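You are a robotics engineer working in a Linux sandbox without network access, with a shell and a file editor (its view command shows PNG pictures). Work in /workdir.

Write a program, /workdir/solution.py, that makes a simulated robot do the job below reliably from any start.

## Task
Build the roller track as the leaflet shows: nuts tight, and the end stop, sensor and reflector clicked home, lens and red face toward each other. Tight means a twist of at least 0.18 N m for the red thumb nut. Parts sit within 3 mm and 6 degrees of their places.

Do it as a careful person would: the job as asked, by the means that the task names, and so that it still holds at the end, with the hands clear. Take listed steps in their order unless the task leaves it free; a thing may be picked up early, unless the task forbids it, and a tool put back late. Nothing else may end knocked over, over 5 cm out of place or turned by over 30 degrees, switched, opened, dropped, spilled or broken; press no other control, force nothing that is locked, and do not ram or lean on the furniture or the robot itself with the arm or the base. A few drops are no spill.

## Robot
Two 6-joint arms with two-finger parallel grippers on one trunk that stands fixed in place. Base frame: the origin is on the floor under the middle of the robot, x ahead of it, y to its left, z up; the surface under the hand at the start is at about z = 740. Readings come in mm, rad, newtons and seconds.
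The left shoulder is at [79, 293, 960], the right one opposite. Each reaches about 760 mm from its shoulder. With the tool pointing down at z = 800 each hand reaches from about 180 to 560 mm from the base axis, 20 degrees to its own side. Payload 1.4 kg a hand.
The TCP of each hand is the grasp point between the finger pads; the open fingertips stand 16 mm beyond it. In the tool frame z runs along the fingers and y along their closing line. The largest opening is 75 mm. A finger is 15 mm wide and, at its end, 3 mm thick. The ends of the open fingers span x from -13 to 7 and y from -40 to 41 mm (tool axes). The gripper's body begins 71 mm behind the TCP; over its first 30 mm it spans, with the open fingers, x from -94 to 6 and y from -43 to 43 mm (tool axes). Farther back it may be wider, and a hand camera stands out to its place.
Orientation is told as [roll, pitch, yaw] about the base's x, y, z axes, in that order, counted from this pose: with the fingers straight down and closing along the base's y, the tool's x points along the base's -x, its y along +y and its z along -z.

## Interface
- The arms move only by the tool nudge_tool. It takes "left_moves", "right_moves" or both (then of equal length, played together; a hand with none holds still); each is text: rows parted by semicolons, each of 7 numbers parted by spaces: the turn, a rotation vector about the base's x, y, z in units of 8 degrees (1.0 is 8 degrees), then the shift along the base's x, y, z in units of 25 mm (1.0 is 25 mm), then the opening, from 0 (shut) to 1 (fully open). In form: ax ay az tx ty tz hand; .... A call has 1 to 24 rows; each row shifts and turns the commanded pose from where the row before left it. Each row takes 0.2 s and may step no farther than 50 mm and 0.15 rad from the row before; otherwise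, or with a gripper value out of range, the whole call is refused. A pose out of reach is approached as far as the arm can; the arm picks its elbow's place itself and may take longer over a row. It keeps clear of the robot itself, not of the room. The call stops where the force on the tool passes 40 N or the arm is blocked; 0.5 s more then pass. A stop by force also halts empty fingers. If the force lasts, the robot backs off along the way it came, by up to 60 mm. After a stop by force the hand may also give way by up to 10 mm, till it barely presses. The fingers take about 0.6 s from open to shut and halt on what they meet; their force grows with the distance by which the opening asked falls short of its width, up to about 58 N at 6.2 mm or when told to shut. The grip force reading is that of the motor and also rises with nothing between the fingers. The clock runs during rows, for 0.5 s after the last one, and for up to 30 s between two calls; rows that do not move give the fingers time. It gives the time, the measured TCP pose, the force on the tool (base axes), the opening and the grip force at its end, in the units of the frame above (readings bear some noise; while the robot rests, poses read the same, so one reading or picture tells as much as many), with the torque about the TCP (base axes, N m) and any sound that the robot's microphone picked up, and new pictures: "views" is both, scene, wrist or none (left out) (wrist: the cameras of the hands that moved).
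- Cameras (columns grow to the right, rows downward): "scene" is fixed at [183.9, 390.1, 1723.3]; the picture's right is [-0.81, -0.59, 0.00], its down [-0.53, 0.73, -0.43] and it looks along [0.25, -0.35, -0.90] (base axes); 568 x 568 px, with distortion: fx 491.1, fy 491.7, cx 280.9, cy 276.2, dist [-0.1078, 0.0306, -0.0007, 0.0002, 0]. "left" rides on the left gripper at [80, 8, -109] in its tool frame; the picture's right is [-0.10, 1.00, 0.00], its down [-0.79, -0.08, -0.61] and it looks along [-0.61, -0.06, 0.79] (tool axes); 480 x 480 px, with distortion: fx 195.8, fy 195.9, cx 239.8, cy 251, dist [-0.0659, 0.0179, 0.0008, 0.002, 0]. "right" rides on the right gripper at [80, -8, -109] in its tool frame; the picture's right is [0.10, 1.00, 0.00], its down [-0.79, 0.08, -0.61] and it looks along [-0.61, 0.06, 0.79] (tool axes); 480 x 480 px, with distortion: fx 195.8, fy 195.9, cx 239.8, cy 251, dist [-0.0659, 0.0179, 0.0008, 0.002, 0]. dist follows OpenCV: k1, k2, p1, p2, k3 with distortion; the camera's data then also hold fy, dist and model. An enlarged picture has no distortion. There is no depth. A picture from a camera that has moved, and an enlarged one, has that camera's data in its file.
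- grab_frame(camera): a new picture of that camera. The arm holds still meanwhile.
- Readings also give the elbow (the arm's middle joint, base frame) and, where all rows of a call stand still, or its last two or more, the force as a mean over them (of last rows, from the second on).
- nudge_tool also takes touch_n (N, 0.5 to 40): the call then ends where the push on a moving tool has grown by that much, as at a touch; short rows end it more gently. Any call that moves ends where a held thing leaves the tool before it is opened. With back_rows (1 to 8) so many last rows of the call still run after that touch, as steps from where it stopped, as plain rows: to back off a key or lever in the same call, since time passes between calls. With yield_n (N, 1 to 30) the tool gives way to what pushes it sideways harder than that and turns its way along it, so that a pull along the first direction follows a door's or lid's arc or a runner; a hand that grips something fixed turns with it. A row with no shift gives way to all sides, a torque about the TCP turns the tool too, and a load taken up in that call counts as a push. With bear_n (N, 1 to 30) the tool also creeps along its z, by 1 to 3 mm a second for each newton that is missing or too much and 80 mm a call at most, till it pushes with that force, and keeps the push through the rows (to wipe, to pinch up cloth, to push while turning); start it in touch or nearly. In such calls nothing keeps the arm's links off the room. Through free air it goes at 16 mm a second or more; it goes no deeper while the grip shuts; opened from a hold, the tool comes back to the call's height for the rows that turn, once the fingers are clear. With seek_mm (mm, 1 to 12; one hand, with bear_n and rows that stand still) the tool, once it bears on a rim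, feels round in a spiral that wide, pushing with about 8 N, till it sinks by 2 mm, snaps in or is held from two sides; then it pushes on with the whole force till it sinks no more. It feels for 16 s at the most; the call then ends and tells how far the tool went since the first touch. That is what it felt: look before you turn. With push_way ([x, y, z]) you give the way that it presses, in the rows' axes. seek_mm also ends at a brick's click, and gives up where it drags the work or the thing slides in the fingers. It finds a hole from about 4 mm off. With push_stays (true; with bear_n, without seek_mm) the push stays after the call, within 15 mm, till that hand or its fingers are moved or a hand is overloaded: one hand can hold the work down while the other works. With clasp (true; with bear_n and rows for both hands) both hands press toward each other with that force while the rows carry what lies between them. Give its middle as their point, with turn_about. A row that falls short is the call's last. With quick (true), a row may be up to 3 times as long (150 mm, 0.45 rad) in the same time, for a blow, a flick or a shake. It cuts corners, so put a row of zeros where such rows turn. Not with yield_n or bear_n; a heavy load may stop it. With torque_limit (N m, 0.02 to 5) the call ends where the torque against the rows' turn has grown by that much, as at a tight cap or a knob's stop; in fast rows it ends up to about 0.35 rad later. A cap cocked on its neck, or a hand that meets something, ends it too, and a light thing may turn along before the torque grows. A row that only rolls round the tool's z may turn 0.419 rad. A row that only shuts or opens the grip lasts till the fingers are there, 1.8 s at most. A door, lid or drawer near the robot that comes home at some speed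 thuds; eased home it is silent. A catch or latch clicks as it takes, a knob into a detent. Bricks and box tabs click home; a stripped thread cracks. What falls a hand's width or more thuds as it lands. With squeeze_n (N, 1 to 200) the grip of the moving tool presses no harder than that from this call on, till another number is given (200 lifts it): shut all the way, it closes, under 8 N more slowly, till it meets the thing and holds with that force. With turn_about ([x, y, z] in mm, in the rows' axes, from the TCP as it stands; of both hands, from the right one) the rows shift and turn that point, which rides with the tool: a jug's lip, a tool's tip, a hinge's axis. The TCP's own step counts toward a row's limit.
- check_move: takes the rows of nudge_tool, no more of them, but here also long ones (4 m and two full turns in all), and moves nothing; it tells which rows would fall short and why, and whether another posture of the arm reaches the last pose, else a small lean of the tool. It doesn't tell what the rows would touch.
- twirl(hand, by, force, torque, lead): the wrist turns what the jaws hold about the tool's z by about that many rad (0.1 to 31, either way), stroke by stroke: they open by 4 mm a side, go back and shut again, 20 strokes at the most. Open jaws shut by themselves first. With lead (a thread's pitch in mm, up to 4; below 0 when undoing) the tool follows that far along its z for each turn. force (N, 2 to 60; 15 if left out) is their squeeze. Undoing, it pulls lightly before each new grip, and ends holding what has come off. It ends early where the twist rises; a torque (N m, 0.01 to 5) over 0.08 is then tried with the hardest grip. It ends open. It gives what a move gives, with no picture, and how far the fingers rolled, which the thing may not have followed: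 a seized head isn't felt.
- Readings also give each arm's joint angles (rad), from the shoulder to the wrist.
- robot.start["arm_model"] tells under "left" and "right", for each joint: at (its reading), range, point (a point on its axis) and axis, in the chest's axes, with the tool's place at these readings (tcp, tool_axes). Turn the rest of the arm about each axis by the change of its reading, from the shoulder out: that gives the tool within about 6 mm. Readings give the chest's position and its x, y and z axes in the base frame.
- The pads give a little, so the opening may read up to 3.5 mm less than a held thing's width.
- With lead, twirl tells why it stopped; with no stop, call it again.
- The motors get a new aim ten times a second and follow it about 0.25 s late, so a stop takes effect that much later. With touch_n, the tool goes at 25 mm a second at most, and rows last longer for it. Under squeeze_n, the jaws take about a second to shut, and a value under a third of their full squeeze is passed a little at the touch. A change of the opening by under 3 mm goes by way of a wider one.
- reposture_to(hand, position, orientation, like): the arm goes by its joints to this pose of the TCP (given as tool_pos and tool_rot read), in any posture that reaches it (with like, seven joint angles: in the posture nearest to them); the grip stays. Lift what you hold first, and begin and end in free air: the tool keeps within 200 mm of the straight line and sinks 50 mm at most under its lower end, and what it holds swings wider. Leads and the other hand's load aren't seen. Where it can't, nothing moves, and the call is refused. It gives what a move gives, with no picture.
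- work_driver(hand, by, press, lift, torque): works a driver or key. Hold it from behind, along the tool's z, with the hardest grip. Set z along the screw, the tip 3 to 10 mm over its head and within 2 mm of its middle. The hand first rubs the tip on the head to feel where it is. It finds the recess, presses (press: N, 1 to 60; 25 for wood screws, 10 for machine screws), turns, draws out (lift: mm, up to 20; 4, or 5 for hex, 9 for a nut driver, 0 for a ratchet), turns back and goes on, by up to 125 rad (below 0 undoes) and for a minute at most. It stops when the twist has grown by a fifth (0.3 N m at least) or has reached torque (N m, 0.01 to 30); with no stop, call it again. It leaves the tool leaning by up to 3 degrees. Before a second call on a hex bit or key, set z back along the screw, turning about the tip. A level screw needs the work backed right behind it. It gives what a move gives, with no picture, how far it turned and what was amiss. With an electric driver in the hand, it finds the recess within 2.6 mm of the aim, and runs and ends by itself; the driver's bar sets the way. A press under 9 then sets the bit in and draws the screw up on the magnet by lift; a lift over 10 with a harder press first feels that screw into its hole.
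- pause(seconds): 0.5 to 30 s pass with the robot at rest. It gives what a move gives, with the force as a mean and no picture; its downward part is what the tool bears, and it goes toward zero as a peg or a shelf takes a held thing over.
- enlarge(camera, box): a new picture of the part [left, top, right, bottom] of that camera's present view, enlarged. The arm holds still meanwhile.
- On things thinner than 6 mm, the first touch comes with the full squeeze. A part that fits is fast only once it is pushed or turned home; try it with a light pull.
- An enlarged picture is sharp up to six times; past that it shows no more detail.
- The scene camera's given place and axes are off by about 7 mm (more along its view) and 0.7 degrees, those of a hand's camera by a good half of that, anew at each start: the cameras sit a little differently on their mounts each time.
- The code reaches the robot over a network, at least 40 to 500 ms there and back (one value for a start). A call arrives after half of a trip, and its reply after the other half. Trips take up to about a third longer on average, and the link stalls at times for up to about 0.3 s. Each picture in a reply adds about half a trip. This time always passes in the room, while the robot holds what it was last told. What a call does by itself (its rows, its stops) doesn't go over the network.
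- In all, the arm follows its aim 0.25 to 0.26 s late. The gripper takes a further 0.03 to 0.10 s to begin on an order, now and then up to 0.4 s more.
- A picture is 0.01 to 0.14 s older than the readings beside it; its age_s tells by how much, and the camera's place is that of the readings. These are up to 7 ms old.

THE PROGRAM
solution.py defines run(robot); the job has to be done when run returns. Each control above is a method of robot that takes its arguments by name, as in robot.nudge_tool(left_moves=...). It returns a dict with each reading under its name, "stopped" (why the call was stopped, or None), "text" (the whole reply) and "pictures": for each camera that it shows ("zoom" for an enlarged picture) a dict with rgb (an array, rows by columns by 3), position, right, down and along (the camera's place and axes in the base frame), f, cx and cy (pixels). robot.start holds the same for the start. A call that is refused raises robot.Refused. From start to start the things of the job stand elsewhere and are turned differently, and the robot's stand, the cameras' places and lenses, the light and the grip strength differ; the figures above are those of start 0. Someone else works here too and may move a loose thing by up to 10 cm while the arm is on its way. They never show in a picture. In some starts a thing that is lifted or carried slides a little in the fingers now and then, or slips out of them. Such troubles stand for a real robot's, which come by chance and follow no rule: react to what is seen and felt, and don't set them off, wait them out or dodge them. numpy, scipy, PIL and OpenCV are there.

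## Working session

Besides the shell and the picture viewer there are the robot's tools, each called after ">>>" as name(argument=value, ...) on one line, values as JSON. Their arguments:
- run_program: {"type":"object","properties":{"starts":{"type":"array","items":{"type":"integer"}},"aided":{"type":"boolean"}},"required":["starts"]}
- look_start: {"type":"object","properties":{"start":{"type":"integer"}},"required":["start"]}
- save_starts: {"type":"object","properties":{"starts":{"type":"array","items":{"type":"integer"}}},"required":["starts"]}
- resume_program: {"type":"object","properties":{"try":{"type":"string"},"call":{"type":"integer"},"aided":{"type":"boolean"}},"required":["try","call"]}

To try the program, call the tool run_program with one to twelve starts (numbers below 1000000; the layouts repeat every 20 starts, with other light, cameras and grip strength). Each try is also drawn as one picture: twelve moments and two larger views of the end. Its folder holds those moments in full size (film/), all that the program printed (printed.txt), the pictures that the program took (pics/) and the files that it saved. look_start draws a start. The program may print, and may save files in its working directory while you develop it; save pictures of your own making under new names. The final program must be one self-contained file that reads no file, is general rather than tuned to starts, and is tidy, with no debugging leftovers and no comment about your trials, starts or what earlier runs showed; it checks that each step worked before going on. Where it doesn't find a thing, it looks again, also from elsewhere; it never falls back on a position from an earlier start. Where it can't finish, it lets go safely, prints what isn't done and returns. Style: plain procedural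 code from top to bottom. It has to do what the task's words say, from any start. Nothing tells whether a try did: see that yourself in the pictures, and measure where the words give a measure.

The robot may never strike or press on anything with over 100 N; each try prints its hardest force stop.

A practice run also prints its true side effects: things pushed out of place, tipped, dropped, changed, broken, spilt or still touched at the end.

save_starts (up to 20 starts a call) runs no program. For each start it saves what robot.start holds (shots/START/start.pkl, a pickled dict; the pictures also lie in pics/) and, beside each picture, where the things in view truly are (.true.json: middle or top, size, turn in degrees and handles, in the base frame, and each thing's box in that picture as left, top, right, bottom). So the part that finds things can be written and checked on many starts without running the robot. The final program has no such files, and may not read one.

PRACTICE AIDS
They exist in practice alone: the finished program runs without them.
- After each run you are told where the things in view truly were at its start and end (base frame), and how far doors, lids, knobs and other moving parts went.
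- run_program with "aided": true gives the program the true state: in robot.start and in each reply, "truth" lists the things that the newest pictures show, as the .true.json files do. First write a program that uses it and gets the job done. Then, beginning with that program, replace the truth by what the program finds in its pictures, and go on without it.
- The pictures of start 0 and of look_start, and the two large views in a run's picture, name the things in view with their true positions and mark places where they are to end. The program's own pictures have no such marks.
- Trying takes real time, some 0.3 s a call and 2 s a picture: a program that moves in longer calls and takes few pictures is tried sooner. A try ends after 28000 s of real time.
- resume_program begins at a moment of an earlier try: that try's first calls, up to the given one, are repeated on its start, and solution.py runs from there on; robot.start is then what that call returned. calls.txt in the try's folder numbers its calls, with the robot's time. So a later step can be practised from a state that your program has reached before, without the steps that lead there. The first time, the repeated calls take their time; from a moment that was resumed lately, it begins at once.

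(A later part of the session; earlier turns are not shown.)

```bash
cd /workdir && cat src/j_bring.py src/k_steps.py src/z_dev.py dev/build.py; cat lg.sh mk.sh
```

```text
# ---------------------------------------------------------------- bringing things within reach

STUDS = [(x, y) for x in both(STUD_X) for y in (STUD_Y, -STUD_Y)]
STUD_REACH, PLATE_FARTHEST = 510.0, 445.0
EASY = 1.6


def reach_of(hand, point):
    return np.hypot(point[0] - 60, point[1] - 300 * SIDE[hand])


def reach_to(point):
    return min(reach_of(hand, point) for hand in HANDS)


def any_final_grip(name):
    return [(0, hand, grip) for hand in HANDS for grip in final_grips(name)]


def in_the_way(name, goal):
    """The things that a thing would meet on its way over the table to the pose goal."""
    before = room(frames[name]['model'], where(name), [name])
    return [thing for thing, distance in room(swept(name, goal), np.eye(4), [name]).items()
            if distance < min(14, before.get(thing, 1e3) - 1)]


def draw_nearer(name, endings, keep_out):
    """One step toward drawing a far thing in: a stroke, or clearing its way.  Tells whether there was any."""
    @lru_cache
    def far_enough(*way):
        return next((k for k in (20, 40, 60) if direct_plan(name, endings, shift(*(k - 8) * np.array(way)) @ where(name), EASY)), 80)

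    for clearing, (hand, tool, way) in product((False, True), drag_plans(name)):
        enough = far_enough(*way)
        for length in range(enough, 19, -20):
            obstacles = in_the_way(name, shift(*length * way) @ where(name))
            obstacles += [thing for k in (0, length / 2, length + 5) for thing in hindering(shift(*k * way) @ tool, name)]
            if not obstacles and (clearing or length >= min(enough, 40)):
                drag(hand, name, tool, way, length)
                return True
            if clearing and movable(obstacles):
                move_on(obstacles[0], any_final_grip(obstacles[0]), [swept(name, shift(*200 * way) @ where(name)), *keep_out])
                return True
    return False


def move_on(name, endings, keep_out=()):
    """Brings a thing a step nearer to where one of the endings can take it up, and out of the spaces keep_out."""
    beginnings = holds(name, [where(name)], GRIPS[kind_of(name)], 'taken', 20, 2)
    far = not beginnings or (beginnings[0][0] > EASY + 0.5 and kind_of(name) != 'rail')
    if far and kind_of(name) in ('strip', 'nut', 'rail') and len(keep_out) < 3 and draw_nearer(name, endings, keep_out):
        return
    plan = beginnings and (best_spot(name, beginnings, endings, keep_out) or best_spot(name, beginnings, any_final_grip(name), keep_out))
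    if plan:
        hand, grip, spot = plan
        take_up(hand, name, grip)
        set_down(hand, spot)
        return
    near = {thing: distance for thing, distance in room(frames[name]['model'], where(name), [name]).items() if movable([thing])}
    if not near or len(keep_out) > 2 or min(near.values()) > 45:
        raise Trouble(f'there is no way to fetch the {name}')
    neighbour = min(near, key=near.get)
    move_on(neighbour, any_final_grip(neighbour), [swept(name, where(name), 30), *keep_out])


def fetch(name, places, lift):
    """Takes a thing up so that it can go to one of its places on the plate; returns the hand."""
    for hand in HANDS:
        if arms[hand]['holds'] == name:
            return hand
    for _ in range(12):
        endings = holds(name, [where('plate') @ place for place in places], final_grips(name), 'held', lift, 30)
        if not endings:
            raise Trouble(f'the place of the {name} is out of reach')
        plan = direct_plan(name, endings, where(name), EASY)
        if not plan and kind_of(name) == 'strip' and draw_nearer(name, endings, ()):
            continue
        plan = plan or direct_plan(name, endings, where(name))
        if plan:
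            take_up(plan[0], name, plan[1])
            return plan[0]
        move_on(name, endings)
    raise Trouble(f'the {name} does not come within reach')


def plate_goal():
    """The first place on the plate's way toward the robot where the hands reach all of it."""
    for pull in range(0, 260, 5):
        goal = shift(-pull, 0, 0) @ where('plate')
        if goal[0, 3] < PLATE_FARTHEST and max(reach_to(apply(goal, (*stud, 0))) for stud in STUDS) < STUD_REACH:
            break
    return goal


def stud_grip(hand, poses):
    """The tool's pose in the plate's frame that best holds a near stud with the plate at these poses."""
    options = [make_grip((-SIDE[hand] * STUD_X, -STUD_Y, 48), 90, pitch, 6, 6) for pitch in range(0, 50, 5)]
    return options[np.minimum(hold_costs(hand, poses, options, 'taken'), 9).sum(0).argmin()]['taken']


def draw_plate(goal):
    """Draws the plate over the table by its two near studs."""
    start = where('plate')
    way = unit((goal - start)[:3, 3] * (1, 1, 0))
    grips = {hand: stud_grip(hand, [start]) for hand in HANDS}
    for height in (70, 35, 0):
        follow({hand: route(hand, shift(0, 0, height) @ where('plate') @ grips[hand]) for hand in HANDS}, 36 if height > 50 else 12, 26)
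        if not all([look(hand, 'plate') for hand in HANDS]):
            find_again('right', 'plate')
            raise Trouble('the plate had moved')
    set_fingers({hand: 0 for hand in HANDS}, squeeze_n=200)
    forces = {hand: 8.0 for hand in HANDS}
    for _ in range(12):
        now = where('plate')
        left = gap(goal, now) * (1, 1, 0, 0, 0, 1)
        note('plate', left, forces)
        if left[:3] @ way < 8:
            break
        aim = nudged(now, left * min(1, 40 / np.linalg.norm(left[:2])))
        held = {hand: relative(hand, 'plate') for hand in HANDS}
        goals = {hand: aim @ stud_grip(hand, [now, aim, shift(*70 * way) @ aim]) for hand in HANDS}
        follow({hand: line(hand, where(hand), goals[hand]) for hand in HANDS}, 6,
               pushes={hand: push_for(hand, forces[hand] * way) for hand in HANDS})
        forces = {hand: np.clip(forces[hand] + 0.12 * (goals[hand] - where(hand))[:3, 3] @ way, 3, 22) for hand in HANDS}
        moved = np.mean([apply(where(hand), (0, 0, 6)) - apply(now @ held[hand], (0, 0, 6)) for hand in HANDS], axis=0)
        lay('plate', shift(*moved[:2]) @ frames['plate']['pose'])
        for hand in HANDS:
            look(hand, 'plate')
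    relax(HANDS)
    set_fingers({hand: 26 for hand in HANDS})
    relax(HANDS)
    follow({hand: line(hand, where(hand), raised(hand, where(hand), 70)) for hand in HANDS}, 12)
    lay('plate', frames['plate']['pose'])
    doubt('plate', (0, 0, 0.4, 0, 0.004, 0))
    for hand in HANDS:
        look(hand, 'plate')


def bring_plate():
    goal = plate_goal()
    for _ in range(12):
        obstacles = [name for name in in_the_way('plate', goal) if name in LOOSE]
        if not obstacles:
            break
        move_on(obstacles[0], any_final_grip(obstacles[0]), [swept('plate', goal)])
    if np.linalg.norm(gap(goal, where('plate'))[:2]) > 12:
        draw_plate(goal)
    if np.linalg.norm(gap(plate_goal(), where('plate'))[:2]) > 15:
        raise Trouble('the plate is still too far away')


# ---------------------------------------------------------------- the leaflet's steps

HOLES, PINS, FOOT = [(x, 0, 0) for x in both(STUD_X)], [(x, 0, 0) for x in both(STUD_Y)], [(0, 0, 0)]
RAIL_TOP = PLATE_TOP + RAIL_HEIGHT
STRIP_TOP = RAIL_TOP + STRIP_HEIGHT
POST_DEPTH = SOCKET_TOP - PLATE_TOP

# For each kind: the points of it that have to meet their places, the height at which they go in, and how well to aim.
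ENTRIES = {'rail': (HOLES, STUD_TOP - PLATE_TOP, 1.2), 'strip': (HOLES, STUD_TOP - RAIL_TOP, 1.2),
           'steel': (PINS, 15.5, 1.3), 'orange': (PINS, 15.5, 1.3), 'nut': (FOOT, STUD_TOP - STRIP_TOP, 1.0),
           'stop': ([(x, 0, 0) for x in both(25)], POST_DEPTH, 1.0), 'sensor': (FOOT, POST_DEPTH, 1.0), 'reflector': (FOOT, POST_DEPTH, 1.0)}

NUT_GRIP = make_grip((0, 0, 9.5), 0, 15, 10, 25.4)['held']
NUT_SQUEEZE, NUT_OPENING = 52, 42
FREE_RUN, LONGEST_RUN = 5.3 * 360, 10 * 360
TIGHT = 0.36    # N m as read: the asked twist and the most that the joints' friction adds


def height_of(name, place):
    """How high the highest of a thing's meeting points is above its place."""
    return misses(name, place, ENTRIES[kind_of(name)][0])[:, 2].max()


def rub(hand, tool, radius):
    """Rubs the held thing lightly on a rim, in a spiral round the tool pose, so that it sinks in where it fits."""
    spiral = [rot_z(180 * r)[:3, 0] * r for r in np.arange(1, radius, 1 / 6)]
    follow({hand: [joints_for(hand, shift(*step) @ tool) for step in spiral]}, 2.5, pushes={hand: np.zeros(6)})


def enter(hand, place):
    """Lowers the held thing until it has gone into its place."""
    name = arms[hand]['holds']
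    points, entry, tolerance = ENTRIES[kind_of(name)]
    for _ in range(3):
        line_up(hand, place, points, entry + 4, tolerance)
        for radius in (0, 5, 8):
            if radius:
                rub(hand, tool_for(hand, where('plate') @ place, entry - 4), radius)
                note('rubbed', name, misses(name, place, points), radius)
            slide(hand, tool_for(hand, where('plate') @ place, entry - 6), 3, force=-2 * UP)
            inspect(hand)
            note('pressed', name, misses(name, place, points), radius)
            if height_of(name, place) < entry - 3.5:
                return
        slide(hand, shift(0, 0, entry + 6 - height_of(name, place)) @ where(hand), 6)
    raise Trouble(f'the {name} does not go in')


def push_home(hand, place):
    name = arms[hand]['holds']
    if height_of(name, place) > 20:
        slide(hand, tool_for(hand, where('plate') @ place, 8), 6, force=-1 * UP)
    for force in (3, 6, 9):
        slide(hand, tool_for(hand, where('plate') @ place), 4, force=-force * UP)
        inspect(hand)
        note('home', name, force, misses(name, place, ENTRIES[kind_of(name)][0]))
        if height_of(name, place) < 3.5:
            return
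    raise Trouble(f'the {name} does not go home')


def click_home(hand, place):
    name = arms[hand]['holds']
    for force in (6, 10, 15, 20, 26):
        slide(hand, tool_for(hand, where('plate') @ place), 4, force=-force * UP, point=where(name)[:3, 3])
        inspect(hand)
        note('home', name, force, misses(name, place, ENTRIES[kind_of(name)][0]), arms[hand]['force'], session['clicked'])
        if session['clicked']:
            return
    raise Trouble(f'the {name} does not click')


def turning_range(hand, name):
    """The longest run of headings, clockwise, through which a hand can turn a nut."""
    inward = toward_shoulder(hand, where(name))
    headings = np.degrees(np.arctan2(-inward[1], -inward[0])) + np.arange(125, -126, -2.5)
    easy = strain(hand, shift(*where(name)[:3, 3]) @ np.array([rot_z(heading) for heading in headings]) @ NUT_GRIP) < 2.9
    runs = np.split(headings, np.nonzero(np.diff(easy))[0] + 1)[int(not easy[0])::2]
    return max(runs, key=len, default=headings[:0])


def tighten(name, place):
    """Turns a nut down stroke by stroke until the twist stays high; the grip slips before the thread could strip."""
    def seat(heading):
        return shift(*(where('plate') @ place)[:3, 3] + max(0, height_of(name, place)) * UP) @ rot_z(heading) @ NUT_GRIP

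    def turn(start, end, pushes=None):
        headings = np.linspace(start, end, int(abs(end - start) / 8) + 2)[1:]
        follow({hand: [joints_for(hand, seat(heading)) for heading in headings]}, pushes=pushes, rate=0.36)

    hand = max(HANDS, key=lambda hand: (len(turning_range(hand, name)), -reach_of(hand, where(name)[:3, 3])))
    headings = turning_range(hand, name)
    if len(headings) < 20:
        raise Trouble(f'the {name} is out of reach')
    first, last, firm = headings[0], headings[-1], 0
    note('tighten', name, hand, first, last)
    travel(hand, raised(hand, seat(first), 22), NUT_OPENING)
    while firm < 2:
        doubt(name, (0, 0, 0.5, 0, 0, 0))
        if look(hand, *landmarks(), name) is False or session['turned'][name] > LONGEST_RUN:
            raise Trouble(f'the {name} does not run down the stud')
        if np.linalg.norm(gap(seat(first), where(hand))[:3]) > 8:
            slide(hand, seat(first), 8)
        settle(hand, seat(first), [(0, 0, 10)], 2.2, upright=1, tries=2)
        set_fingers({hand: 0}, squeeze_n=NUT_SQUEEZE)
        if abs(arms[hand]['width'] - 24.5) > 2.5:
            raise Trouble(f'the fingers missed the {name}')
        heading = first
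        while heading > last + 5 and firm < 2 and np.linalg.norm(gap(seat(heading), where(hand))[:2]) < 5:
            step = min(heading - last, 12 if firm else max(28, FREE_RUN - session['turned'][name]))
            turn(heading, heading - step, {hand: push_for(hand, -UP * (session['turned'][name] < 360))})
            heading -= step
            session['turned'][name] += step
            firm = firm + 1 if arms[hand]['twist'] > TIGHT else 0
            note('turned', name, session['turned'][name], arms[hand]['twist'], height_of(name, place), arms[hand]['width'], gap(where(hand), seat(heading)))
        if firm:
            relax([hand])
        set_fingers({hand: NUT_OPENING})
        if firm < 2:
            turn(heading, first)
    slide(hand, raised(hand, where(hand), 40), 10)
    doubt(name, (0, 0, 1, 0, 0, 0))
    look(hand, *landmarks(), name)
    note('TIGHT', name, misses(name, place, FOOT))
    if height_of(name, place) > 2.5:
        raise Trouble(f'the {name} sticks before it is down')


def confirm(hand, name, place):
    """Looks with both hands, if need be from higher up, whether a thing has stayed in its place."""
    for height in (0, 30):
        if height:
            slide(hand, raised(hand, where(hand), height))
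        put(name, 'plate', place, (1, 1.5, 0.7, 0.005, 0.005, 0.005))
        seen = look_across(hand, name) or look(hand, *landmarks(), name)
        note('FITTED', name, seen, misses(name, place, ENTRIES[kind_of(name)][0]))
        if seen and np.abs(misses(name, place, ENTRIES[kind_of(name)][0])).max() < 3.5:
            return
    if seen is False:
        find_again(hand, name)
    if seen is not None:
        raise Trouble(f'the {name} has not stayed in its place')


def fit_part(name, places):
    """Fetches a part and fits it in one of its places, which are all as good as each other; returns that place."""
    kind = kind_of(name)
    points, entry, _ = ENTRIES[kind]
    hand = fetch(name, places, entry + 10)
    place = min(places, key=lambda place: strain(hand, tool_for(hand, where('plate') @ place)))
    travel(hand, raised(hand, tool_for(hand, where('plate') @ place, entry), 22))
    doubt('plate', (0.2, 0.2, 0, 0, 0, 0.001))
    look_at_held(hand, *landmarks())
    post_lookout(hand, shift(0, 0, entry) @ where('plate') @ place, points)
    checkpoint(name + ' held')
    session['clicked'] = False
    enter(hand, place)
    if kind != 'nut':
        (click_home if kind in ('stop', 'sensor', 'reflector') else push_home)(hand, place)
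    let_go(hand, 'plate')
    confirm(hand, name, shift(0, 0, 6 * (kind == 'nut')) @ place)
    return place


def leaflet():
    """The parts in the leaflet's order: each one's kind and its places in the plate's frame."""
    def places(x, y, z, turns):
        return [shift(x, y, z) @ rot_z(turn) for turn in turns]

    steps = [('rail', places(0, y, PLATE_TOP, (0, 180))) for y in (STUD_Y, -STUD_Y)]
    steps += [('steel', places(NOTCHES[k], 0, 39.5, both(90))) for k in (5, 3, 2, 1, 0)]
    steps += [('orange', places(NOTCHES[k], 0, 39.5, both(90))) for k in (6, 4)]
    steps += [('strip', places(0, y, RAIL_TOP, (0, 180))) for y in (STUD_Y, -STUD_Y)]
    steps += [('nut', places(x, y, STRIP_TOP, range(0, 360, 15))) for x, y in STUDS]
    return steps + [('stop', places(SLOT_X, 0, PLATE_TOP, both(90))), ('sensor', places(SOCKET_X, -SOCKET_Y, PLATE_TOP, [90])),
                    ('reflector', places(SOCKET_X, SOCKET_Y, PLATE_TOP, [-90]))]


def next_part(kind, place):
    """The part of a kind to take next: one that a hand holds, or else one that is near at hand and near its place."""
    def effort(name):
        point = where(name)[:3, 3]
        return -1 if frames[name]['parent'] in HANDS else reach_to(point) + 0.5 * np.linalg.norm(point - (where('plate') @ place)[:3, 3])

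    return min((name for name in things(kind) if name not in session['fitted']), key=effort)


def recover():
    """Brings the hands into free air after a trouble, and finds what has slipped out of them."""
    for hand in HANDS:
        name = arms[hand]['holds']
        lost = name and has_slipped_out(hand)
        if where(hand)[2, 3] < TABLE + TRAVEL_HEIGHT:
            relax([hand])
            if not name and arms[hand]['opening'] < arms[hand]['width'] - 3:
                set_fingers({hand: arms[hand]['width'] + 12})
            slide(hand, raised(hand, where(hand), 30), 8)
        if lost:
            carry(hand, None)
            lay(name, shift(*where(name)[:2, 3]) @ rot_z(yaw_of(where(name))))
            find_again(hand, name)
        elif name:
            doubt(name, 2 * SLIDING)


def persist(step, *arguments):
    """Does a step, and does it again after a trouble."""
    for attempt in range(6):
        try:
            if attempt:
                recover()
            return step(*arguments)
        except Trouble as trouble:
            note('TROUBLE', trouble)
            if attempt == 5:
                raise


def do_step(name, places):
    place = persist(fit_part, name, places)
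    if kind_of(name) == 'nut':
        session['turned'][name] = 0
        checkpoint(name + ' on')
        persist(tighten, name, place)
    session['fitted'][name] = place
    put(name, 'plate', place, SEATED)
    checkpoint(name + ' fitted')


def clear_hands():
    """Sets down whatever the hands still hold, and takes them out of the way."""
    recover()
    for hand in HANDS:
        name = arms[hand]['holds']
        plan = name and best_spot(name, [(0, hand, arms[hand]['grip'])], any_final_grip(name))
        if plan:
            set_down(hand, plan[2])
    for hand in HANDS:
        stand_aside(hand)


import pickle, time, traceback, os
np.set_printoptions(precision=2, suppress=True, linewidth=200)
DEV = {'calls': 0, 'log': [], 'time': 0, 'pics': 0, 'last': None, 'out': None, 'rec': [], 'moved': 0, 'fits': [], 'usual': set()}
def say(*a):
    line = f"{DEV['calls']:4d} {DEV['time']:6.1f} " + ' '.join(str(x) for x in a)
    if DEV['out']: DEV['out'].write(line + '\n'); DEV['out'].flush()
def dev_overlay(view, name, fit):
    if DEV['last'] is None or DEV['last'][0] is not view:
        dev_flush()
        DEV['last'] = [view, cv2.resize(view['rgb'].astype(np.uint8)[..., ::-1], (720, 720), interpolation=cv2.INTER_CUBIC), DEV['pics']]
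        DEV['pics'] += 1
    im, k = DEV['last'][1], 720 / view['size'][0]
    if name in frames and frames[name]['model']:
        pts = edge_samples(view, frames[name]['model'], fit['pose'], surroundings(view, name), 6)[0]
        for x, y in np.round((project(view, apply(fit['pose'], pts)) + .5) * k - .5).astype(int):
            if 0 <= x < 720 and 0 <= y < 720: im[y:y + 2, x:x + 2] = (0, 255, 0) if fit['share'] >= 0.6 and fit['support'] >= 0.3 else (255, 0, 255)
    return DEV['last'][2]
def dev_flush():
    if DEV['last'] is not None:
        os.makedirs('ov', exist_ok=True); cv2.imwrite(f"ov/{DEV['last'][2]:04d}.jpg", DEV['last'][1], [cv2.IMWRITE_JPEG_QUALITY, 85])
def note(kind, *a):
    if not DEV['out'] or kind == 'map': return
    if kind == 'fit':
        view, name, fit = a
        if 'fitted' in session:
            say('  fit', name, 'ov%d' % dev_overlay(view, name, fit), 'share %.2f sup %.2f n %d surprise %.1f slack %d' % (fit['share'], fit['support'], fit['count'], fit['surprise'], fit['slack']))
    elif kind == 'arrive':
        hand, before, goal, pushes = a; arm = arms[hand]
        DEV['log'].append((DEV['calls'], hand, before, goal, true_joints(hand), arm['aim'].copy(), arm['read'].copy(), arm['way'].copy(), bool(pushes)))
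        say('  arrive', hand[0], 'push' if pushes else 'free', 'move', np.round(gap(forward(hand, goal), forward(hand, before))[:3]), 'off', gap(where(hand), forward(hand, goal))[:3], 'dq', np.round(1000 * (true_joints(hand) - goal)).astype(int), 'F', arm['force'])
    elif kind == 'held': say(kind, a[0], a[1][:3, 3], np.round(Rotation.from_matrix(a[1][:3, :3]).as_euler('xyz', degrees=True), 1))
    elif kind == 'candidate': say(kind, a[0], '%.2f' % a[1], a[2][:2, 3], np.array(a[3]))
    else: say(kind, *[np.round(x, 2).tolist() if isinstance(x, np.ndarray) else x for x in a])
def checkpoint(label):
    if DEV['out']:
        say('CHECKPOINT', label, 'resume at', DEV['moved']); os.makedirs('ck', exist_ok=True)
        slim = {k: {**f, 'model': (f['model'] if k == 'table' else bool(f['model']))} for k, f in frames.items()}
        pickle.dump((slim, arms, {k: v for k, v in session.items() if k != 'robot'}, DEV['moved']), open(f"ck/{DEV['moved']}.pkl", 'wb'))
def dev_load(robot):
    import glob
    q = np.r_[read_joints(robot.start, 'left'), read_joints(robot.start, 'right')]
    def far(path):
        a = pickle.load(open(path, 'rb'))[1]
        return np.abs(np.r_[a['left']['read'], a['right']['read']] - q).max()
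    path = min(sorted(glob.glob('/workdir/runs/*/ck/*.pkl'), reverse=True), key=lambda p: round(far(p), 5))
    f, a, s, calls = pickle.load(open(path, 'rb'))
    frames.clear(); frames.update({k: {**v, 'model': v['model'] if k == 'table' else MODELS[kind_of(k)] if v['model'] else None} for k, v in f.items()})
    arms.update(a); session.update({'turned': {}, 'lenses': {}, **s}); DEV['calls'] = DEV['moved'] = calls; DEV['path'] = path
    say('LOADED', path, far(path))
class Counted:
    def __init__(s, robot): s.robot, s.start, s.Refused = robot, robot.start, robot.Refused
    def __getattr__(s, k):
        def f(**kw):
            r = getattr(s.robot, k)(**kw); DEV['calls'] += 1; DEV['time'] = r.get('time_s', DEV['time'])
            if 'time_s' in r and 'left_tool_pos' in r: DEV['moved'] = DEV['calls']
            DEV['rec'].append((DEV['calls'], k, kw, {a: b for a, b in r.items() if a != 'pictures'}))
            extra = [l for l in r['text'].split('\n') if l.strip() and not l.startswith(('left_', 'right_', 'chest', 'time_s')) and 'joints allow a turn' not in l]
            if k not in ('grab_frame', 'enlarge') and (k != 'nudge_tool' or set(kw) - {'left_moves', 'right_moves', 'quick', 'squeeze_n'} or not set(extra) <= DEV['usual']):
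                say('CALL', k, {a: b if 'moves' not in a else b.count(';') + 1 for a, b in kw.items()}, '->', r['stopped'], '|', ' / '.join(extra)[:600], [x for x in r if not x.startswith(('left_', 'right_', 'chest')) and 'joints allow' not in x and x not in ('time_s', 'text', 'stopped', 'pictures')])
            return r
        return f
_fit_model = fit_model
def fit_model(view, model, guess, spread, others):
    fit = _fit_model(view, model, guess, spread, others)
    if DEV['out'] and DEV['calls'] > 21:
        key = lambda m: next((k for k, v in MODELS.items() if v is m), m)
        DEV['fits'].append((DEV['calls'], view['hand'], session['casts'][view['hand']], key(model), guess, spread.astype(np.float32), [(key(m), T.astype(np.float32)) for m, T in others], {k: v for k, v in fit.items() if k != 'information'}))
    return fit
def dev_run(robot, main, resume=None):
    DEV['out'] = open('log.txt', 'w'); t = time.time()
    robot = Counted(robot)
    try:
        if resume:
            dev_load(robot); session['robot'] = robot
        main(robot)
    except Exception:
        say(traceback.format_exc()); print(traceback.format_exc()[-150:])
    dev_flush(); pickle.dump(DEV['log'], open('arrive.pkl', 'wb')); pickle.dump(DEV['rec'], open('rec.pkl', 'wb')); pickle.dump(DEV['fits'], open('fits.pkl', 'wb')); print('real %.0f s' % (time.time() - t))
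def build(skip=()):
    failed=[]
    _next=next_part
    for k,(kind, places) in enumerate(leaflet()):
        if kind in skip or any(np.allclose(p[:3,3],places[0][:3,3],atol=1) for p in session['fitted'].values()): continue
        name=next_part(kind, places[0]); t=DEV['time']
        try:
            do_step(name, places); say('STEP', name, 'took %.0f' % (DEV['time']-t))
        except Trouble as e:
            say('GIVEUP', name, e); failed.append(name)
            if kind=='rail' or DEV['time']>2600: break
            try: persist(clear_hands)
            except Trouble: break
            if kind=='strip': skip=skip+('nut',)
            if kind=='nut': skip=skip+('nut',)
    persist(clear_hands)
    say('END failed', failed); print('failed', failed)
#!/bin/bash
# lg.sh RUN [from] [to]
awk -v a=${2:-0} -v b=${3:-99999} '!($1+0>0) || ($1>=a && $1<=b)' /workdir/runs/$1*/log.txt | grep -v -e 'stops so far' -e '  arrive' -e '  fit' -e candidate -e ' held .* \[' -e '^  *[~^]' | sed "s/np.float64//g; s/, 'final.*}/}/; s/'//g" | cut -c1-${W:-200}
#!/bin/bash
cd /workdir && cat src/[a-z]_*.py dev/$1.py > solution.py && python -c "import ast;ast.parse(open('solution.py').read())" && python dev/undef.py solution.py
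```

```bash
cd /workdir && W=190 ./lg.sh 031_start23 1020 1330
```

```text
1025 1672.6 miss stop [0.03, -0.14, -0.77, 0.0, -0.0, -0.0]
1026 1673.9 width stop 7.0
1031 1682.3 lookout left [503.62, 201.1, 896.19] [94.41, 352.35, 246.04]
1033 1688.1 CHECKPOINT stop held resume at 1032
1039 1693.2 line stop 16.5 [[0.74, -0.7, -3.42], [0.95, -0.7, -3.72]]
1043 1696.1 line stop 16.5 [[-0.04, 0.74, -0.12], [0.19, 0.74, -0.09]]
1046 1698.8 pressed stop [[0.69, 0.31, 3.35], [0.73, 0.31, 3.29]] 0
1047 1701.0 CALL nudge_tool {right_moves: 3} -> None | heard: snap [heard]
1049 1701.0 home stop 6 [[0.16, 0.87, -0.24], [0.19, 0.87, -0.26]] [4.9, 2.1, 9.1] True
1054 1707.3 FITTED stop True [[0.19, 0.19, 0.04], [0.22, 0.19, 0.03]]
1054 1707.3 CHECKPOINT stop fitted resume at 1052
1054 1707.3 STEP stop took 50
1054 1707.3 take right sensor {pitch: 72, width: 23, opening: 37.0, loose: 37} [779.22, -231.38, 738.05] 0.89
1058 1720.8 facing sensor {0: 1.09, 30: 1.11, 60: 1.08, 90: 1.09, 120: 1.09, 150: 1.01, 180: 1.05, 210: 1.06, 240: 1.11, 270: 1.11, 300: 1.09, 330: 1.09}
1058 1720.8 TROUBLE the sensor faces another way
1058 1720.8 take right sensor {pitch: 72, width: 19.2, opening: 33.2, loose: 33.2} [779.65, -231.22, 738.04] 1.12
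1067 1734.4 miss sensor [-0.24, 0.27, 1.63, 0.0, -0.01, 0.01]
1068 1735.7 width sensor 22.3
1070 1737.8 park sensor [590.0, -340.0, 737.43] 0.0
1075 1749.3 landed sensor [-1.72, -0.48, -0.84, -0.0, 0.0, -0.0]
1079 1753.9 take right sensor {pitch: 20, width: 19.2, opening: 33.2, loose: 33.2} [590.11, -340.77, 737.69] 0.02
1087 1767.6 miss sensor [1.16, -0.25, 0.6, 0.0, 0.01, -0.0]
1088 1768.9 width sensor 22.3
1093 1778.5 lookout left [490.66, 170.07, 895.65] [199.68, 199.68, 254.27]
1096 1786.1 CHECKPOINT sensor held resume at 1095
1102 1791.2 line sensor 16.5 [[1.72, 1.52, -5.02]]
1107 1795.4 line sensor 16.5 [[0.2, 1.14, 1.41]]
1110 1798.5 pressed sensor [[0.87, -2.93, 6.91]] 0
1113 1801.0 home sensor 6 [[0.31, -2.38, 6.79]] [0.8, 1.2, 13.7] False
1116 1803.6 home sensor 10 [[-0.43, -1.36, 6.69]] [-1.0, -0.8, 16.5] False
1119 1806.1 home sensor 15 [[-0.92, -1.01, 6.7]] [-1.4, -1.3, 21.4] False
1122 1808.6 home sensor 20 [[-0.63, -1.13, 6.84]] [-0.2, -0.5, 25.2] False
1125 1811.1 home sensor 26 [[1.08, 2.31, -4.86]] [1.4, 1.0, 23.7] False
1125 1811.1 TROUBLE the sensor does not click
1131 1823.7 lookout left [490.67, 170.18, 895.66] [199.68, 199.68, 254.27]
1134 1831.3 CHECKPOINT sensor held resume at 1133
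1140 1836.5 line sensor 16.5 [[1.87, -0.04, -3.07]]
1143 1838.5 line sensor 16.5 [[-0.99, -0.74, 2.13]]
1148 1842.7 line sensor 16.5 [[-0.33, 0.68, 1.67]]
1151 1845.7 pressed sensor [[3.36, -2.83, 6.86]] 0
1154 1848.2 home sensor 6 [[2.88, -2.28, 6.87]] [-0.2, 0.0, 12.7] False
1157 1850.7 home sensor 10 [[2.02, -1.59, 6.42]] [-1.0, 0.4, 16.5] False
1160 1853.3 home sensor 15 [[1.59, -0.9, 6.72]] [-0.8, -1.6, 22.0] False
1163 1855.8 home sensor 20 [[1.71, 1.6, -4.42]] [1.7, 1.8, 20.6] False
1166 1858.3 home sensor 26 [[1.45, 2.41, -4.14]] [2.7, 0.3, 17.9] False
1166 1858.3 TROUBLE the sensor does not click
1172 1870.8 lookout left [490.6, 170.2, 895.7] [199.68, 199.68, 254.27]
1175 1878.5 CHECKPOINT sensor held resume at 1174
1179 1881.4 line sensor 16.5 [[0.71, -0.27, -0.35]]
1182 1884.4 pressed sensor [[4.61, -2.86, 7.09]] 0
1185 1887.2 home sensor 6 [[4.16, -2.3, 6.58]] [0.2, 0.0, 12.9] False
1188 1889.8 home sensor 10 [[3.59, -2.0, 6.74]] [-0.3, 0.0, 17.5] False
1191 1892.3 home sensor 15 [[3.06, -1.34, 6.61]] [-0.6, -0.2, 20.4] False
1194 1894.7 home sensor 20 [[2.82, -1.12, 6.23]] [-0.8, 0.5, 25.1] False
1197 1897.2 home sensor 26 [[6.38, -3.43, 1.69]] [0.6, 1.1, 31.3] False
1197 1897.2 TROUBLE the sensor does not click
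1203 1910.2 lookout left [490.6, 170.17, 895.69] [199.68, 199.68, 254.27]
1206 1918.0 CHECKPOINT sensor held resume at 1205
1211 1922.0 line sensor 16.5 [[1.28, 0.19, -0.46]]
1214 1923.9 line sensor 16.5 [[-0.75, -0.37, 0.46]]
1217 1926.9 pressed sensor [[3.4, -3.97, 6.45]] 0
1220 1929.2 home sensor 6 [[3.03, -3.86, 6.3]] [-0.4, 0.8, 12.9] False
1223 1931.7 home sensor 10 [[2.61, -3.57, 6.05]] [-1.7, -1.8, 16.0] False
1226 1934.1 home sensor 15 [[2.46, -3.24, 6.1]] [-1.3, 0.8, 21.7] False
1229 1936.5 home sensor 20 [[2.29, -3.41, 5.56]] [-1.7, -0.6, 25.5] False
1230 1938.7 CALL nudge_tool {right_moves: 4} -> None | right hand out of reach, approached as far as the arm can: row 3 (row 3: the arm would meet the robots body; short by 6.0 mm and 0.017 
1230 1938.7 TROUBLE the arm did not get there: out of reach, approached as far as the arm can: row 3
1233 1943.1 CALL reposture_to {hand: right, position: [322.2194376136574, 0.06387070301528008, 883.8627298134704], like: [0.8995845085873168, 0.3942047679078059, 0.0, 1.7329907445278931, 0.7
1237 1951.0 lookout left [490.6, 170.31, 895.71] [199.68, 199.68, 254.27]
1240 1958.6 CHECKPOINT sensor held resume at 1239
1245 1962.7 line sensor 16.5 [[0.69, -1.02, 0.02]]
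1248 1965.8 pressed sensor [[4.38, -2.02, 6.79]] 0
1251 1968.2 home sensor 6 [[4.1, -1.59, 6.67]] [0.4, -0.1, 13.2] False
1254 1970.6 home sensor 10 [[3.73, -1.23, 6.61]] [-0.7, -1.0, 15.5] False
1257 1973.0 home sensor 15 [[3.46, -0.97, 6.66]] [0.0, -1.8, 19.6] False
1260 1975.3 home sensor 20 [[2.57, -0.45, 5.73]] [-0.1, -3.0, 24.2] False
1263 1977.7 home sensor 26 [[2.62, -0.59, 6.06]] [0.6, -0.9, 30.7] False
1263 1977.7 TROUBLE the sensor does not click
1263 1977.7 GIVEUP sensor the sensor does not click
1265 1982.2 park sensor [370.0, -140.0, 737.59] 29.999999999999996
1271 1998.6 landed sensor [-4.78, -0.54, -3.22, -0.0, 0.01, -0.0]
1276 2007.4 take right reflector {pitch: 30, width: 22.8, opening: 36.8, loose: 36.8} [483.07, -162.76, 743.76] 0.06
1279 2011.0 facing reflector {0: 1.04, 30: 1.04, 60: 0.74, 90: 0.6, 120: 0.51, 150: 0.6, 180: 0.6, 210: 0.61, 240: 0.6, 270: 0.6, 300: 0.55, 330: 1.04}
1282 2016.5 miss reflector [1.11, -0.69, 0.53, 0.0, 0.01, 0.0]
1283 2018.1 width reflector 22.9
1289 2029.2 lookout left [521.35, 304.34, 895.74] [0.0, 364.78, 246.04]
1291 2034.5 CHECKPOINT reflector held resume at 1290
1297 2039.8 line reflector 16.5 [[2.42, -1.07, 1.13]]
1303 2046.4 line reflector 16.5 [[1.26, 0.58, -4.35]]
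1308 2050.5 line reflector 16.5 [[1.64, 1.04, -2.17]]
1313 2054.4 line reflector 16.5 [[-0.76, -0.22, 0.31]]
1316 2057.2 pressed reflector [[1.19, -0.14, 12.12]] 0
1317 2062.3 rubbed reflector [[0.14, 0.71, 12.74]] 5
1320 2064.0 pressed reflector [[0.63, 1.7, 11.26]] 5
1322 2074.7 rubbed reflector [[-0.8, 3.68, 12.0]] 8
1325 2076.4 pressed reflector [[-0.56, 2.74, 11.0]] 8
```

```bash
cd /workdir && W=190 ./lg.sh 031_start23 1325 1700 | grep -v -e ' line ' | head -90; cat dev/pic.py; ls runs/031_start23/pics | awk -F_ '$1>=1054 && $1<=1130' | grep png | tr '\n' ' '
```

```text
1325 2076.4 pressed reflector [[-0.56, 2.74, 11.0]] 8
1339 2088.6 pressed reflector [[0.74, -2.04, 12.46]] 0
1340 2093.7 rubbed reflector [[-2.47, 1.66, 13.21]] 5
1343 2095.4 pressed reflector [[-1.57, 2.63, 10.98]] 5
1345 2106.2 rubbed reflector [[0.74, 2.98, 12.33]] 8
1348 2107.9 pressed reflector [[1.49, 2.69, 11.18]] 8
1373 2130.5 pressed reflector [[2.39, -4.81, 11.08]] 0
1374 2136.0 rubbed reflector [[-1.2, -1.08, 12.0]] 5
1377 2137.5 pressed reflector [[-0.66, -1.75, 11.98]] 5
1379 2148.6 rubbed reflector [[0.29, 0.1, 12.32]] 8
1382 2150.1 pressed reflector [[1.46, -0.19, 11.76]] 8
1383 2152.3 TROUBLE the reflector does not go in
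1388 2161.7 lookout left [521.26, 304.28, 895.7] [0.0, 364.78, 246.04]
1390 2167.1 CHECKPOINT reflector held resume at 1389
1415 2191.1 pressed reflector [[-0.43, -3.79, 11.15]] 0
1416 2196.2 rubbed reflector [[-3.28, 2.82, 11.8]] 5
1419 2197.9 pressed reflector [[-8.42, 2.3, 11.13]] 5
1421 2209.0 rubbed reflector [[-4.22, 6.09, 12.96]] 8
1424 2211.0 pressed reflector [[-0.5, 0.89, 10.32]] 8
1438 2223.8 pressed reflector [[-1.73, -1.71, 10.29]] 0
1439 2228.9 rubbed reflector [[-2.88, 1.01, 11.85]] 5
1442 2230.3 pressed reflector [[-2.56, 1.1, 9.24]] 5
1444 2240.8 rubbed reflector [[-4.31, 7.15, 9.93]] 8
1447 2242.5 pressed reflector [[-1.75, 7.63, 8.97]] 8
1450 2245.0 home reflector 6 [[-2.01, 7.3, 8.94]] [2.4, -0.2, 10.5] False
1453 2247.4 home reflector 10 [[-1.95, 7.64, 8.77]] [-3.7, -4.9, 12.1] False
1456 2249.8 home reflector 15 [[-2.18, 7.5, 9.36]] [0.1, -2.3, 18.5] False
1457 2252.1 TROUBLE the arm did not get there: stopped in row 4 (right hand): the force on the tool passed its limit at 40 N (the readings are from after the stop); the commanded pose is now
1463 2262.2 lookout left [523.82, 304.78, 895.71] [0.0, 364.78, 246.04]
1465 2267.7 CHECKPOINT reflector held resume at 1464
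1474 2276.4 pressed reflector [[-2.18, -3.35, 9.81]] 0
1475 2281.7 rubbed reflector [[-3.88, 0.04, 10.88]] 5
1478 2283.1 pressed reflector [[-2.93, -0.0, 9.11]] 5
1480 2293.7 rubbed reflector [[-4.46, 5.82, 9.2]] 8
1483 2295.3 pressed reflector [[-2.11, 6.47, 8.82]] 8
1486 2297.8 home reflector 6 [[-2.39, 6.12, 8.75]] [-3.9, -3.1, 3.5] False
1489 2300.2 home reflector 10 [[-2.34, 6.17, 8.66]] [2.3, 1.3, 15.2] False
1492 2302.7 home reflector 15 [[-2.62, 6.03, 9.37]] [2.0, 0.0, 19.7] False
1495 2305.2 home reflector 20 [[-2.17, 6.86, 8.35]] [4.0, 0.0, 23.4] False
1496 2307.8 TROUBLE the arm did not get there: stopped in row 5 (right hand): the arm was blocked; the commanded pose is now the measured one
1502 2317.9 lookout left [519.8, 303.62, 895.76] [0.0, 364.78, 246.04]
1504 2323.3 CHECKPOINT reflector held resume at 1503
1510 2328.1 pressed reflector [[0.98, -3.12, 9.73]] 0
1511 2333.2 rubbed reflector [[-1.43, -0.43, 11.12]] 5
1514 2334.7 pressed reflector [[-2.19, -0.89, 9.98]] 5
1516 2345.3 rubbed reflector [[0.42, -4.36, 6.56]] 8
1519 2346.8 pressed reflector [[4.59, -7.11, -2.02]] 8
1522 2349.1 home reflector 6 [[4.68, -6.95, -2.44]] [-1.0, -1.8, 1.6] False
1525 2351.5 home reflector 10 [[4.05, -7.54, -2.03]] [-2.8, -1.5, 7.1] False
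1528 2353.7 home reflector 15 [[4.18, -7.31, -2.15]] [2.0, 1.1, 17.6] False
1531 2355.9 home reflector 20 [[3.95, -7.57, -2.04]] [0.8, 0.0, 20.7] False
1534 2358.2 home reflector 26 [[3.47, -7.87, -1.5]] [-2.7, -1.5, 23.7] False
1534 2358.2 TROUBLE the reflector does not click
1539 2368.5 lookout left [520.05, 304.08, 895.8] [0.0, 364.78, 246.04]
1541 2373.9 CHECKPOINT reflector held resume at 1540
1565 2394.7 pressed reflector [[2.4, 0.17, 10.12]] 0
1566 2399.9 rubbed reflector [[-1.7, -2.15, 11.55]] 5
1569 2401.3 pressed reflector [[-0.82, -2.09, 9.45]] 5
1571 2411.8 rubbed reflector [[4.45, -4.58, 7.61]] 8
1574 2413.3 pressed reflector [[4.68, -7.54, -1.47]] 8
1577 2415.7 home reflector 6 [[4.93, -7.46, -2.34]] [3.6, 2.5, 3.9] False
1580 2417.9 home reflector 10 [[4.82, -7.04, -2.72]] [-6.1, -3.6, 10.1] False
1583 2420.1 home reflector 15 [[4.23, -7.23, -1.95]] [-4.4, -4.3, 12.0] False
1586 2422.3 home reflector 20 [[4.38, -7.18, -2.27]] [-0.3, 0.0, 21.6] False
1589 2424.5 home reflector 26 [[3.97, -7.48, -1.85]] [1.2, 1.7, 23.7] False
1589 2424.5 TROUBLE the reflector does not click
1594 2435.2 lookout left [520.27, 304.36, 895.8] [0.0, 364.78, 246.04]
1596 2440.5 CHECKPOINT reflector held resume at 1595
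1610 2452.9 pressed reflector [[-0.11, -0.36, 9.33]] 0
1611 2457.9 rubbed reflector [[-1.97, -1.93, 12.09]] 5
1614 2459.6 pressed reflector [[-3.88, 0.08, 9.65]] 5
1616 2470.4 rubbed reflector [[2.3, -5.2, 7.86]] 8
1619 2471.9 pressed reflector [[2.95, -7.26, -0.46]] 8
1622 2474.1 home reflector 6 [[3.93, -7.5, -2.18]] [1.0, 1.3, 5.4] False
1625 2476.3 home reflector 10 [[3.24, -7.38, -1.74]] [-5.0, -2.5, 9.3] False
1628 2478.6 home reflector 15 [[3.57, -7.14, -2.34]] [-5.4, -1.6, 14.5] False
1631 2480.8 home reflector 20 [[3.41, -7.12, -2.22]] [0.0, -0.3, 18.2] False
1634 2483.0 home reflector 26 [[2.99, -7.73, -1.98]] [0.4, 1.4, 26.2] False
1634 2483.0 TROUBLE the reflector does not click
1634 2483.0 GIVEUP reflector the reflector does not click
1636 2487.3 park reflector [550.0, -120.0, 737.73] -165.00000000000003
1641 2500.4 landed reflector [-2.92, -1.18, -1.53, -0.0, 0.01, -0.0]
1649 2512.1 END failed [sensor, reflector]
# pic.py RUN OUT call...  : montage of the raw pictures taken at these calls
import sys,glob,os,cv2,numpy as np
run=glob.glob('/workdir/runs/'+sys.argv[1])[0]
calls=[(int(l.split()[0]),l.split()[3]) for l in open(run+'/calls.txt') if len(l.split())>3]
c=[n for n,k in calls if k in('grab_frame','enlarge')]
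p=[f for f in sorted(glob.glob(run+'/pics/*.png'),key=lambda f:int(os.path.basename(f).split('_')[0])) if not os.path.basename(f).startswith('000')]
m=dict(zip(c[-len(p):],p)); ims=[]
S=int(os.environ.get('S',480))
for a in sys.argv[3:]:
    if a.startswith('ov'): im=cv2.imread(f'{run}/ov/{int(a[2:]):04d}.jpg')
    else: k=min(m,key=lambda k:abs(k-int(a))); a=str(k); im=cv2.imread(m[k])
    im=cv2.resize(im,(S,S),interpolation=cv2.INTER_AREA if im.shape[0]>S else cv2.INTER_CUBIC); cv2.putText(im,a,(4,16),0,0.55,(0,0,255),2); ims.append(im)
n=int(os.environ.get('C',3)); n=min(n,len(ims))
while len(ims)%n: ims.append(ims[0]*0)
cv2.imwrite(sys.argv[2],np.vstack([np.hstack(ims[i:i+n]) for i in range(0,len(ims),n)]))
1058_left.png 1067_left.png 1080_left.png 1084_right.png 1086_right.png 1091_right.png 1094_right.png 1096_left.png 1101_right.png 1102_zoom.png 1105_right.png 1106_zoom.png 1108_right.png 1109_zoom.png 1111_right.png 1112_zoom.png 1116_zoom.png 1117_right.png 1120_right.png 1121_zoom.png 1123_right.png 1125_right.png 
```

```bash
cd /workdir && S=400 C=4 python dev/pic.py 031_start23 tmp/a.png 1056 1058 1064 1069 1081 1085 1109 1110 1278 1279 1315 1316 && grep -n -i -e sensor runs/031_start23/log.txt | head -12
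```

```text
98:  21   26.5 candidate sensor 0.65 [ 780.  -232.5] [0.83 0.86 0.91]
99:  21   26.5   fit sensor ov74 share 0.94 sup 0.90 n 51 surprise 0.6 slack 0
100:  21   26.5   fit sensor ov75 share 0.93 sup 0.91 n 46 surprise 0.3 slack 0
101:  21   26.5   fit sensor ov76 share 0.98 sup 0.92 n 42 surprise 0.3 slack 0
102:  21   26.5   fit sensor ov77 share 0.86 sup 0.81 n 22 surprise 0.2 slack 0
103:  21   26.5   fit sensor ov78 share 0.88 sup 0.83 n 25 surprise 4.8 slack 0
104:  21   26.5   fit sensor ov79 share 0.96 sup 0.91 n 23 surprise 0.5 slack 0
2313:1054 1707.3 take right sensor {'pitch': 72, 'width': 23, 'opening': 37.0, 'loose': 37, 'final': False, 'cost': 2.0736} [779.22, -231.38, 738.05] 0.89
2316:1057 1720.8   fit sensor ov427 share 0.96 sup 0.89 n 70 surprise 0.7 slack 0
2317:1058 1720.8 facing sensor {0: 1.09, 30: 1.11, 60: 1.08, 90: 1.09, 120: 1.09, 150: 1.01, 180: 1.05, 210: 1.06, 240: 1.11, 270: 1.11, 300: 1.09, 330: 1.09}
2318:1058 1720.8   fit sensor ov428 share 0.85 sup 0.44 n 148 surprise 0.1 slack 0
2319:1058 1720.8 TROUBLE the sensor faces another way
```

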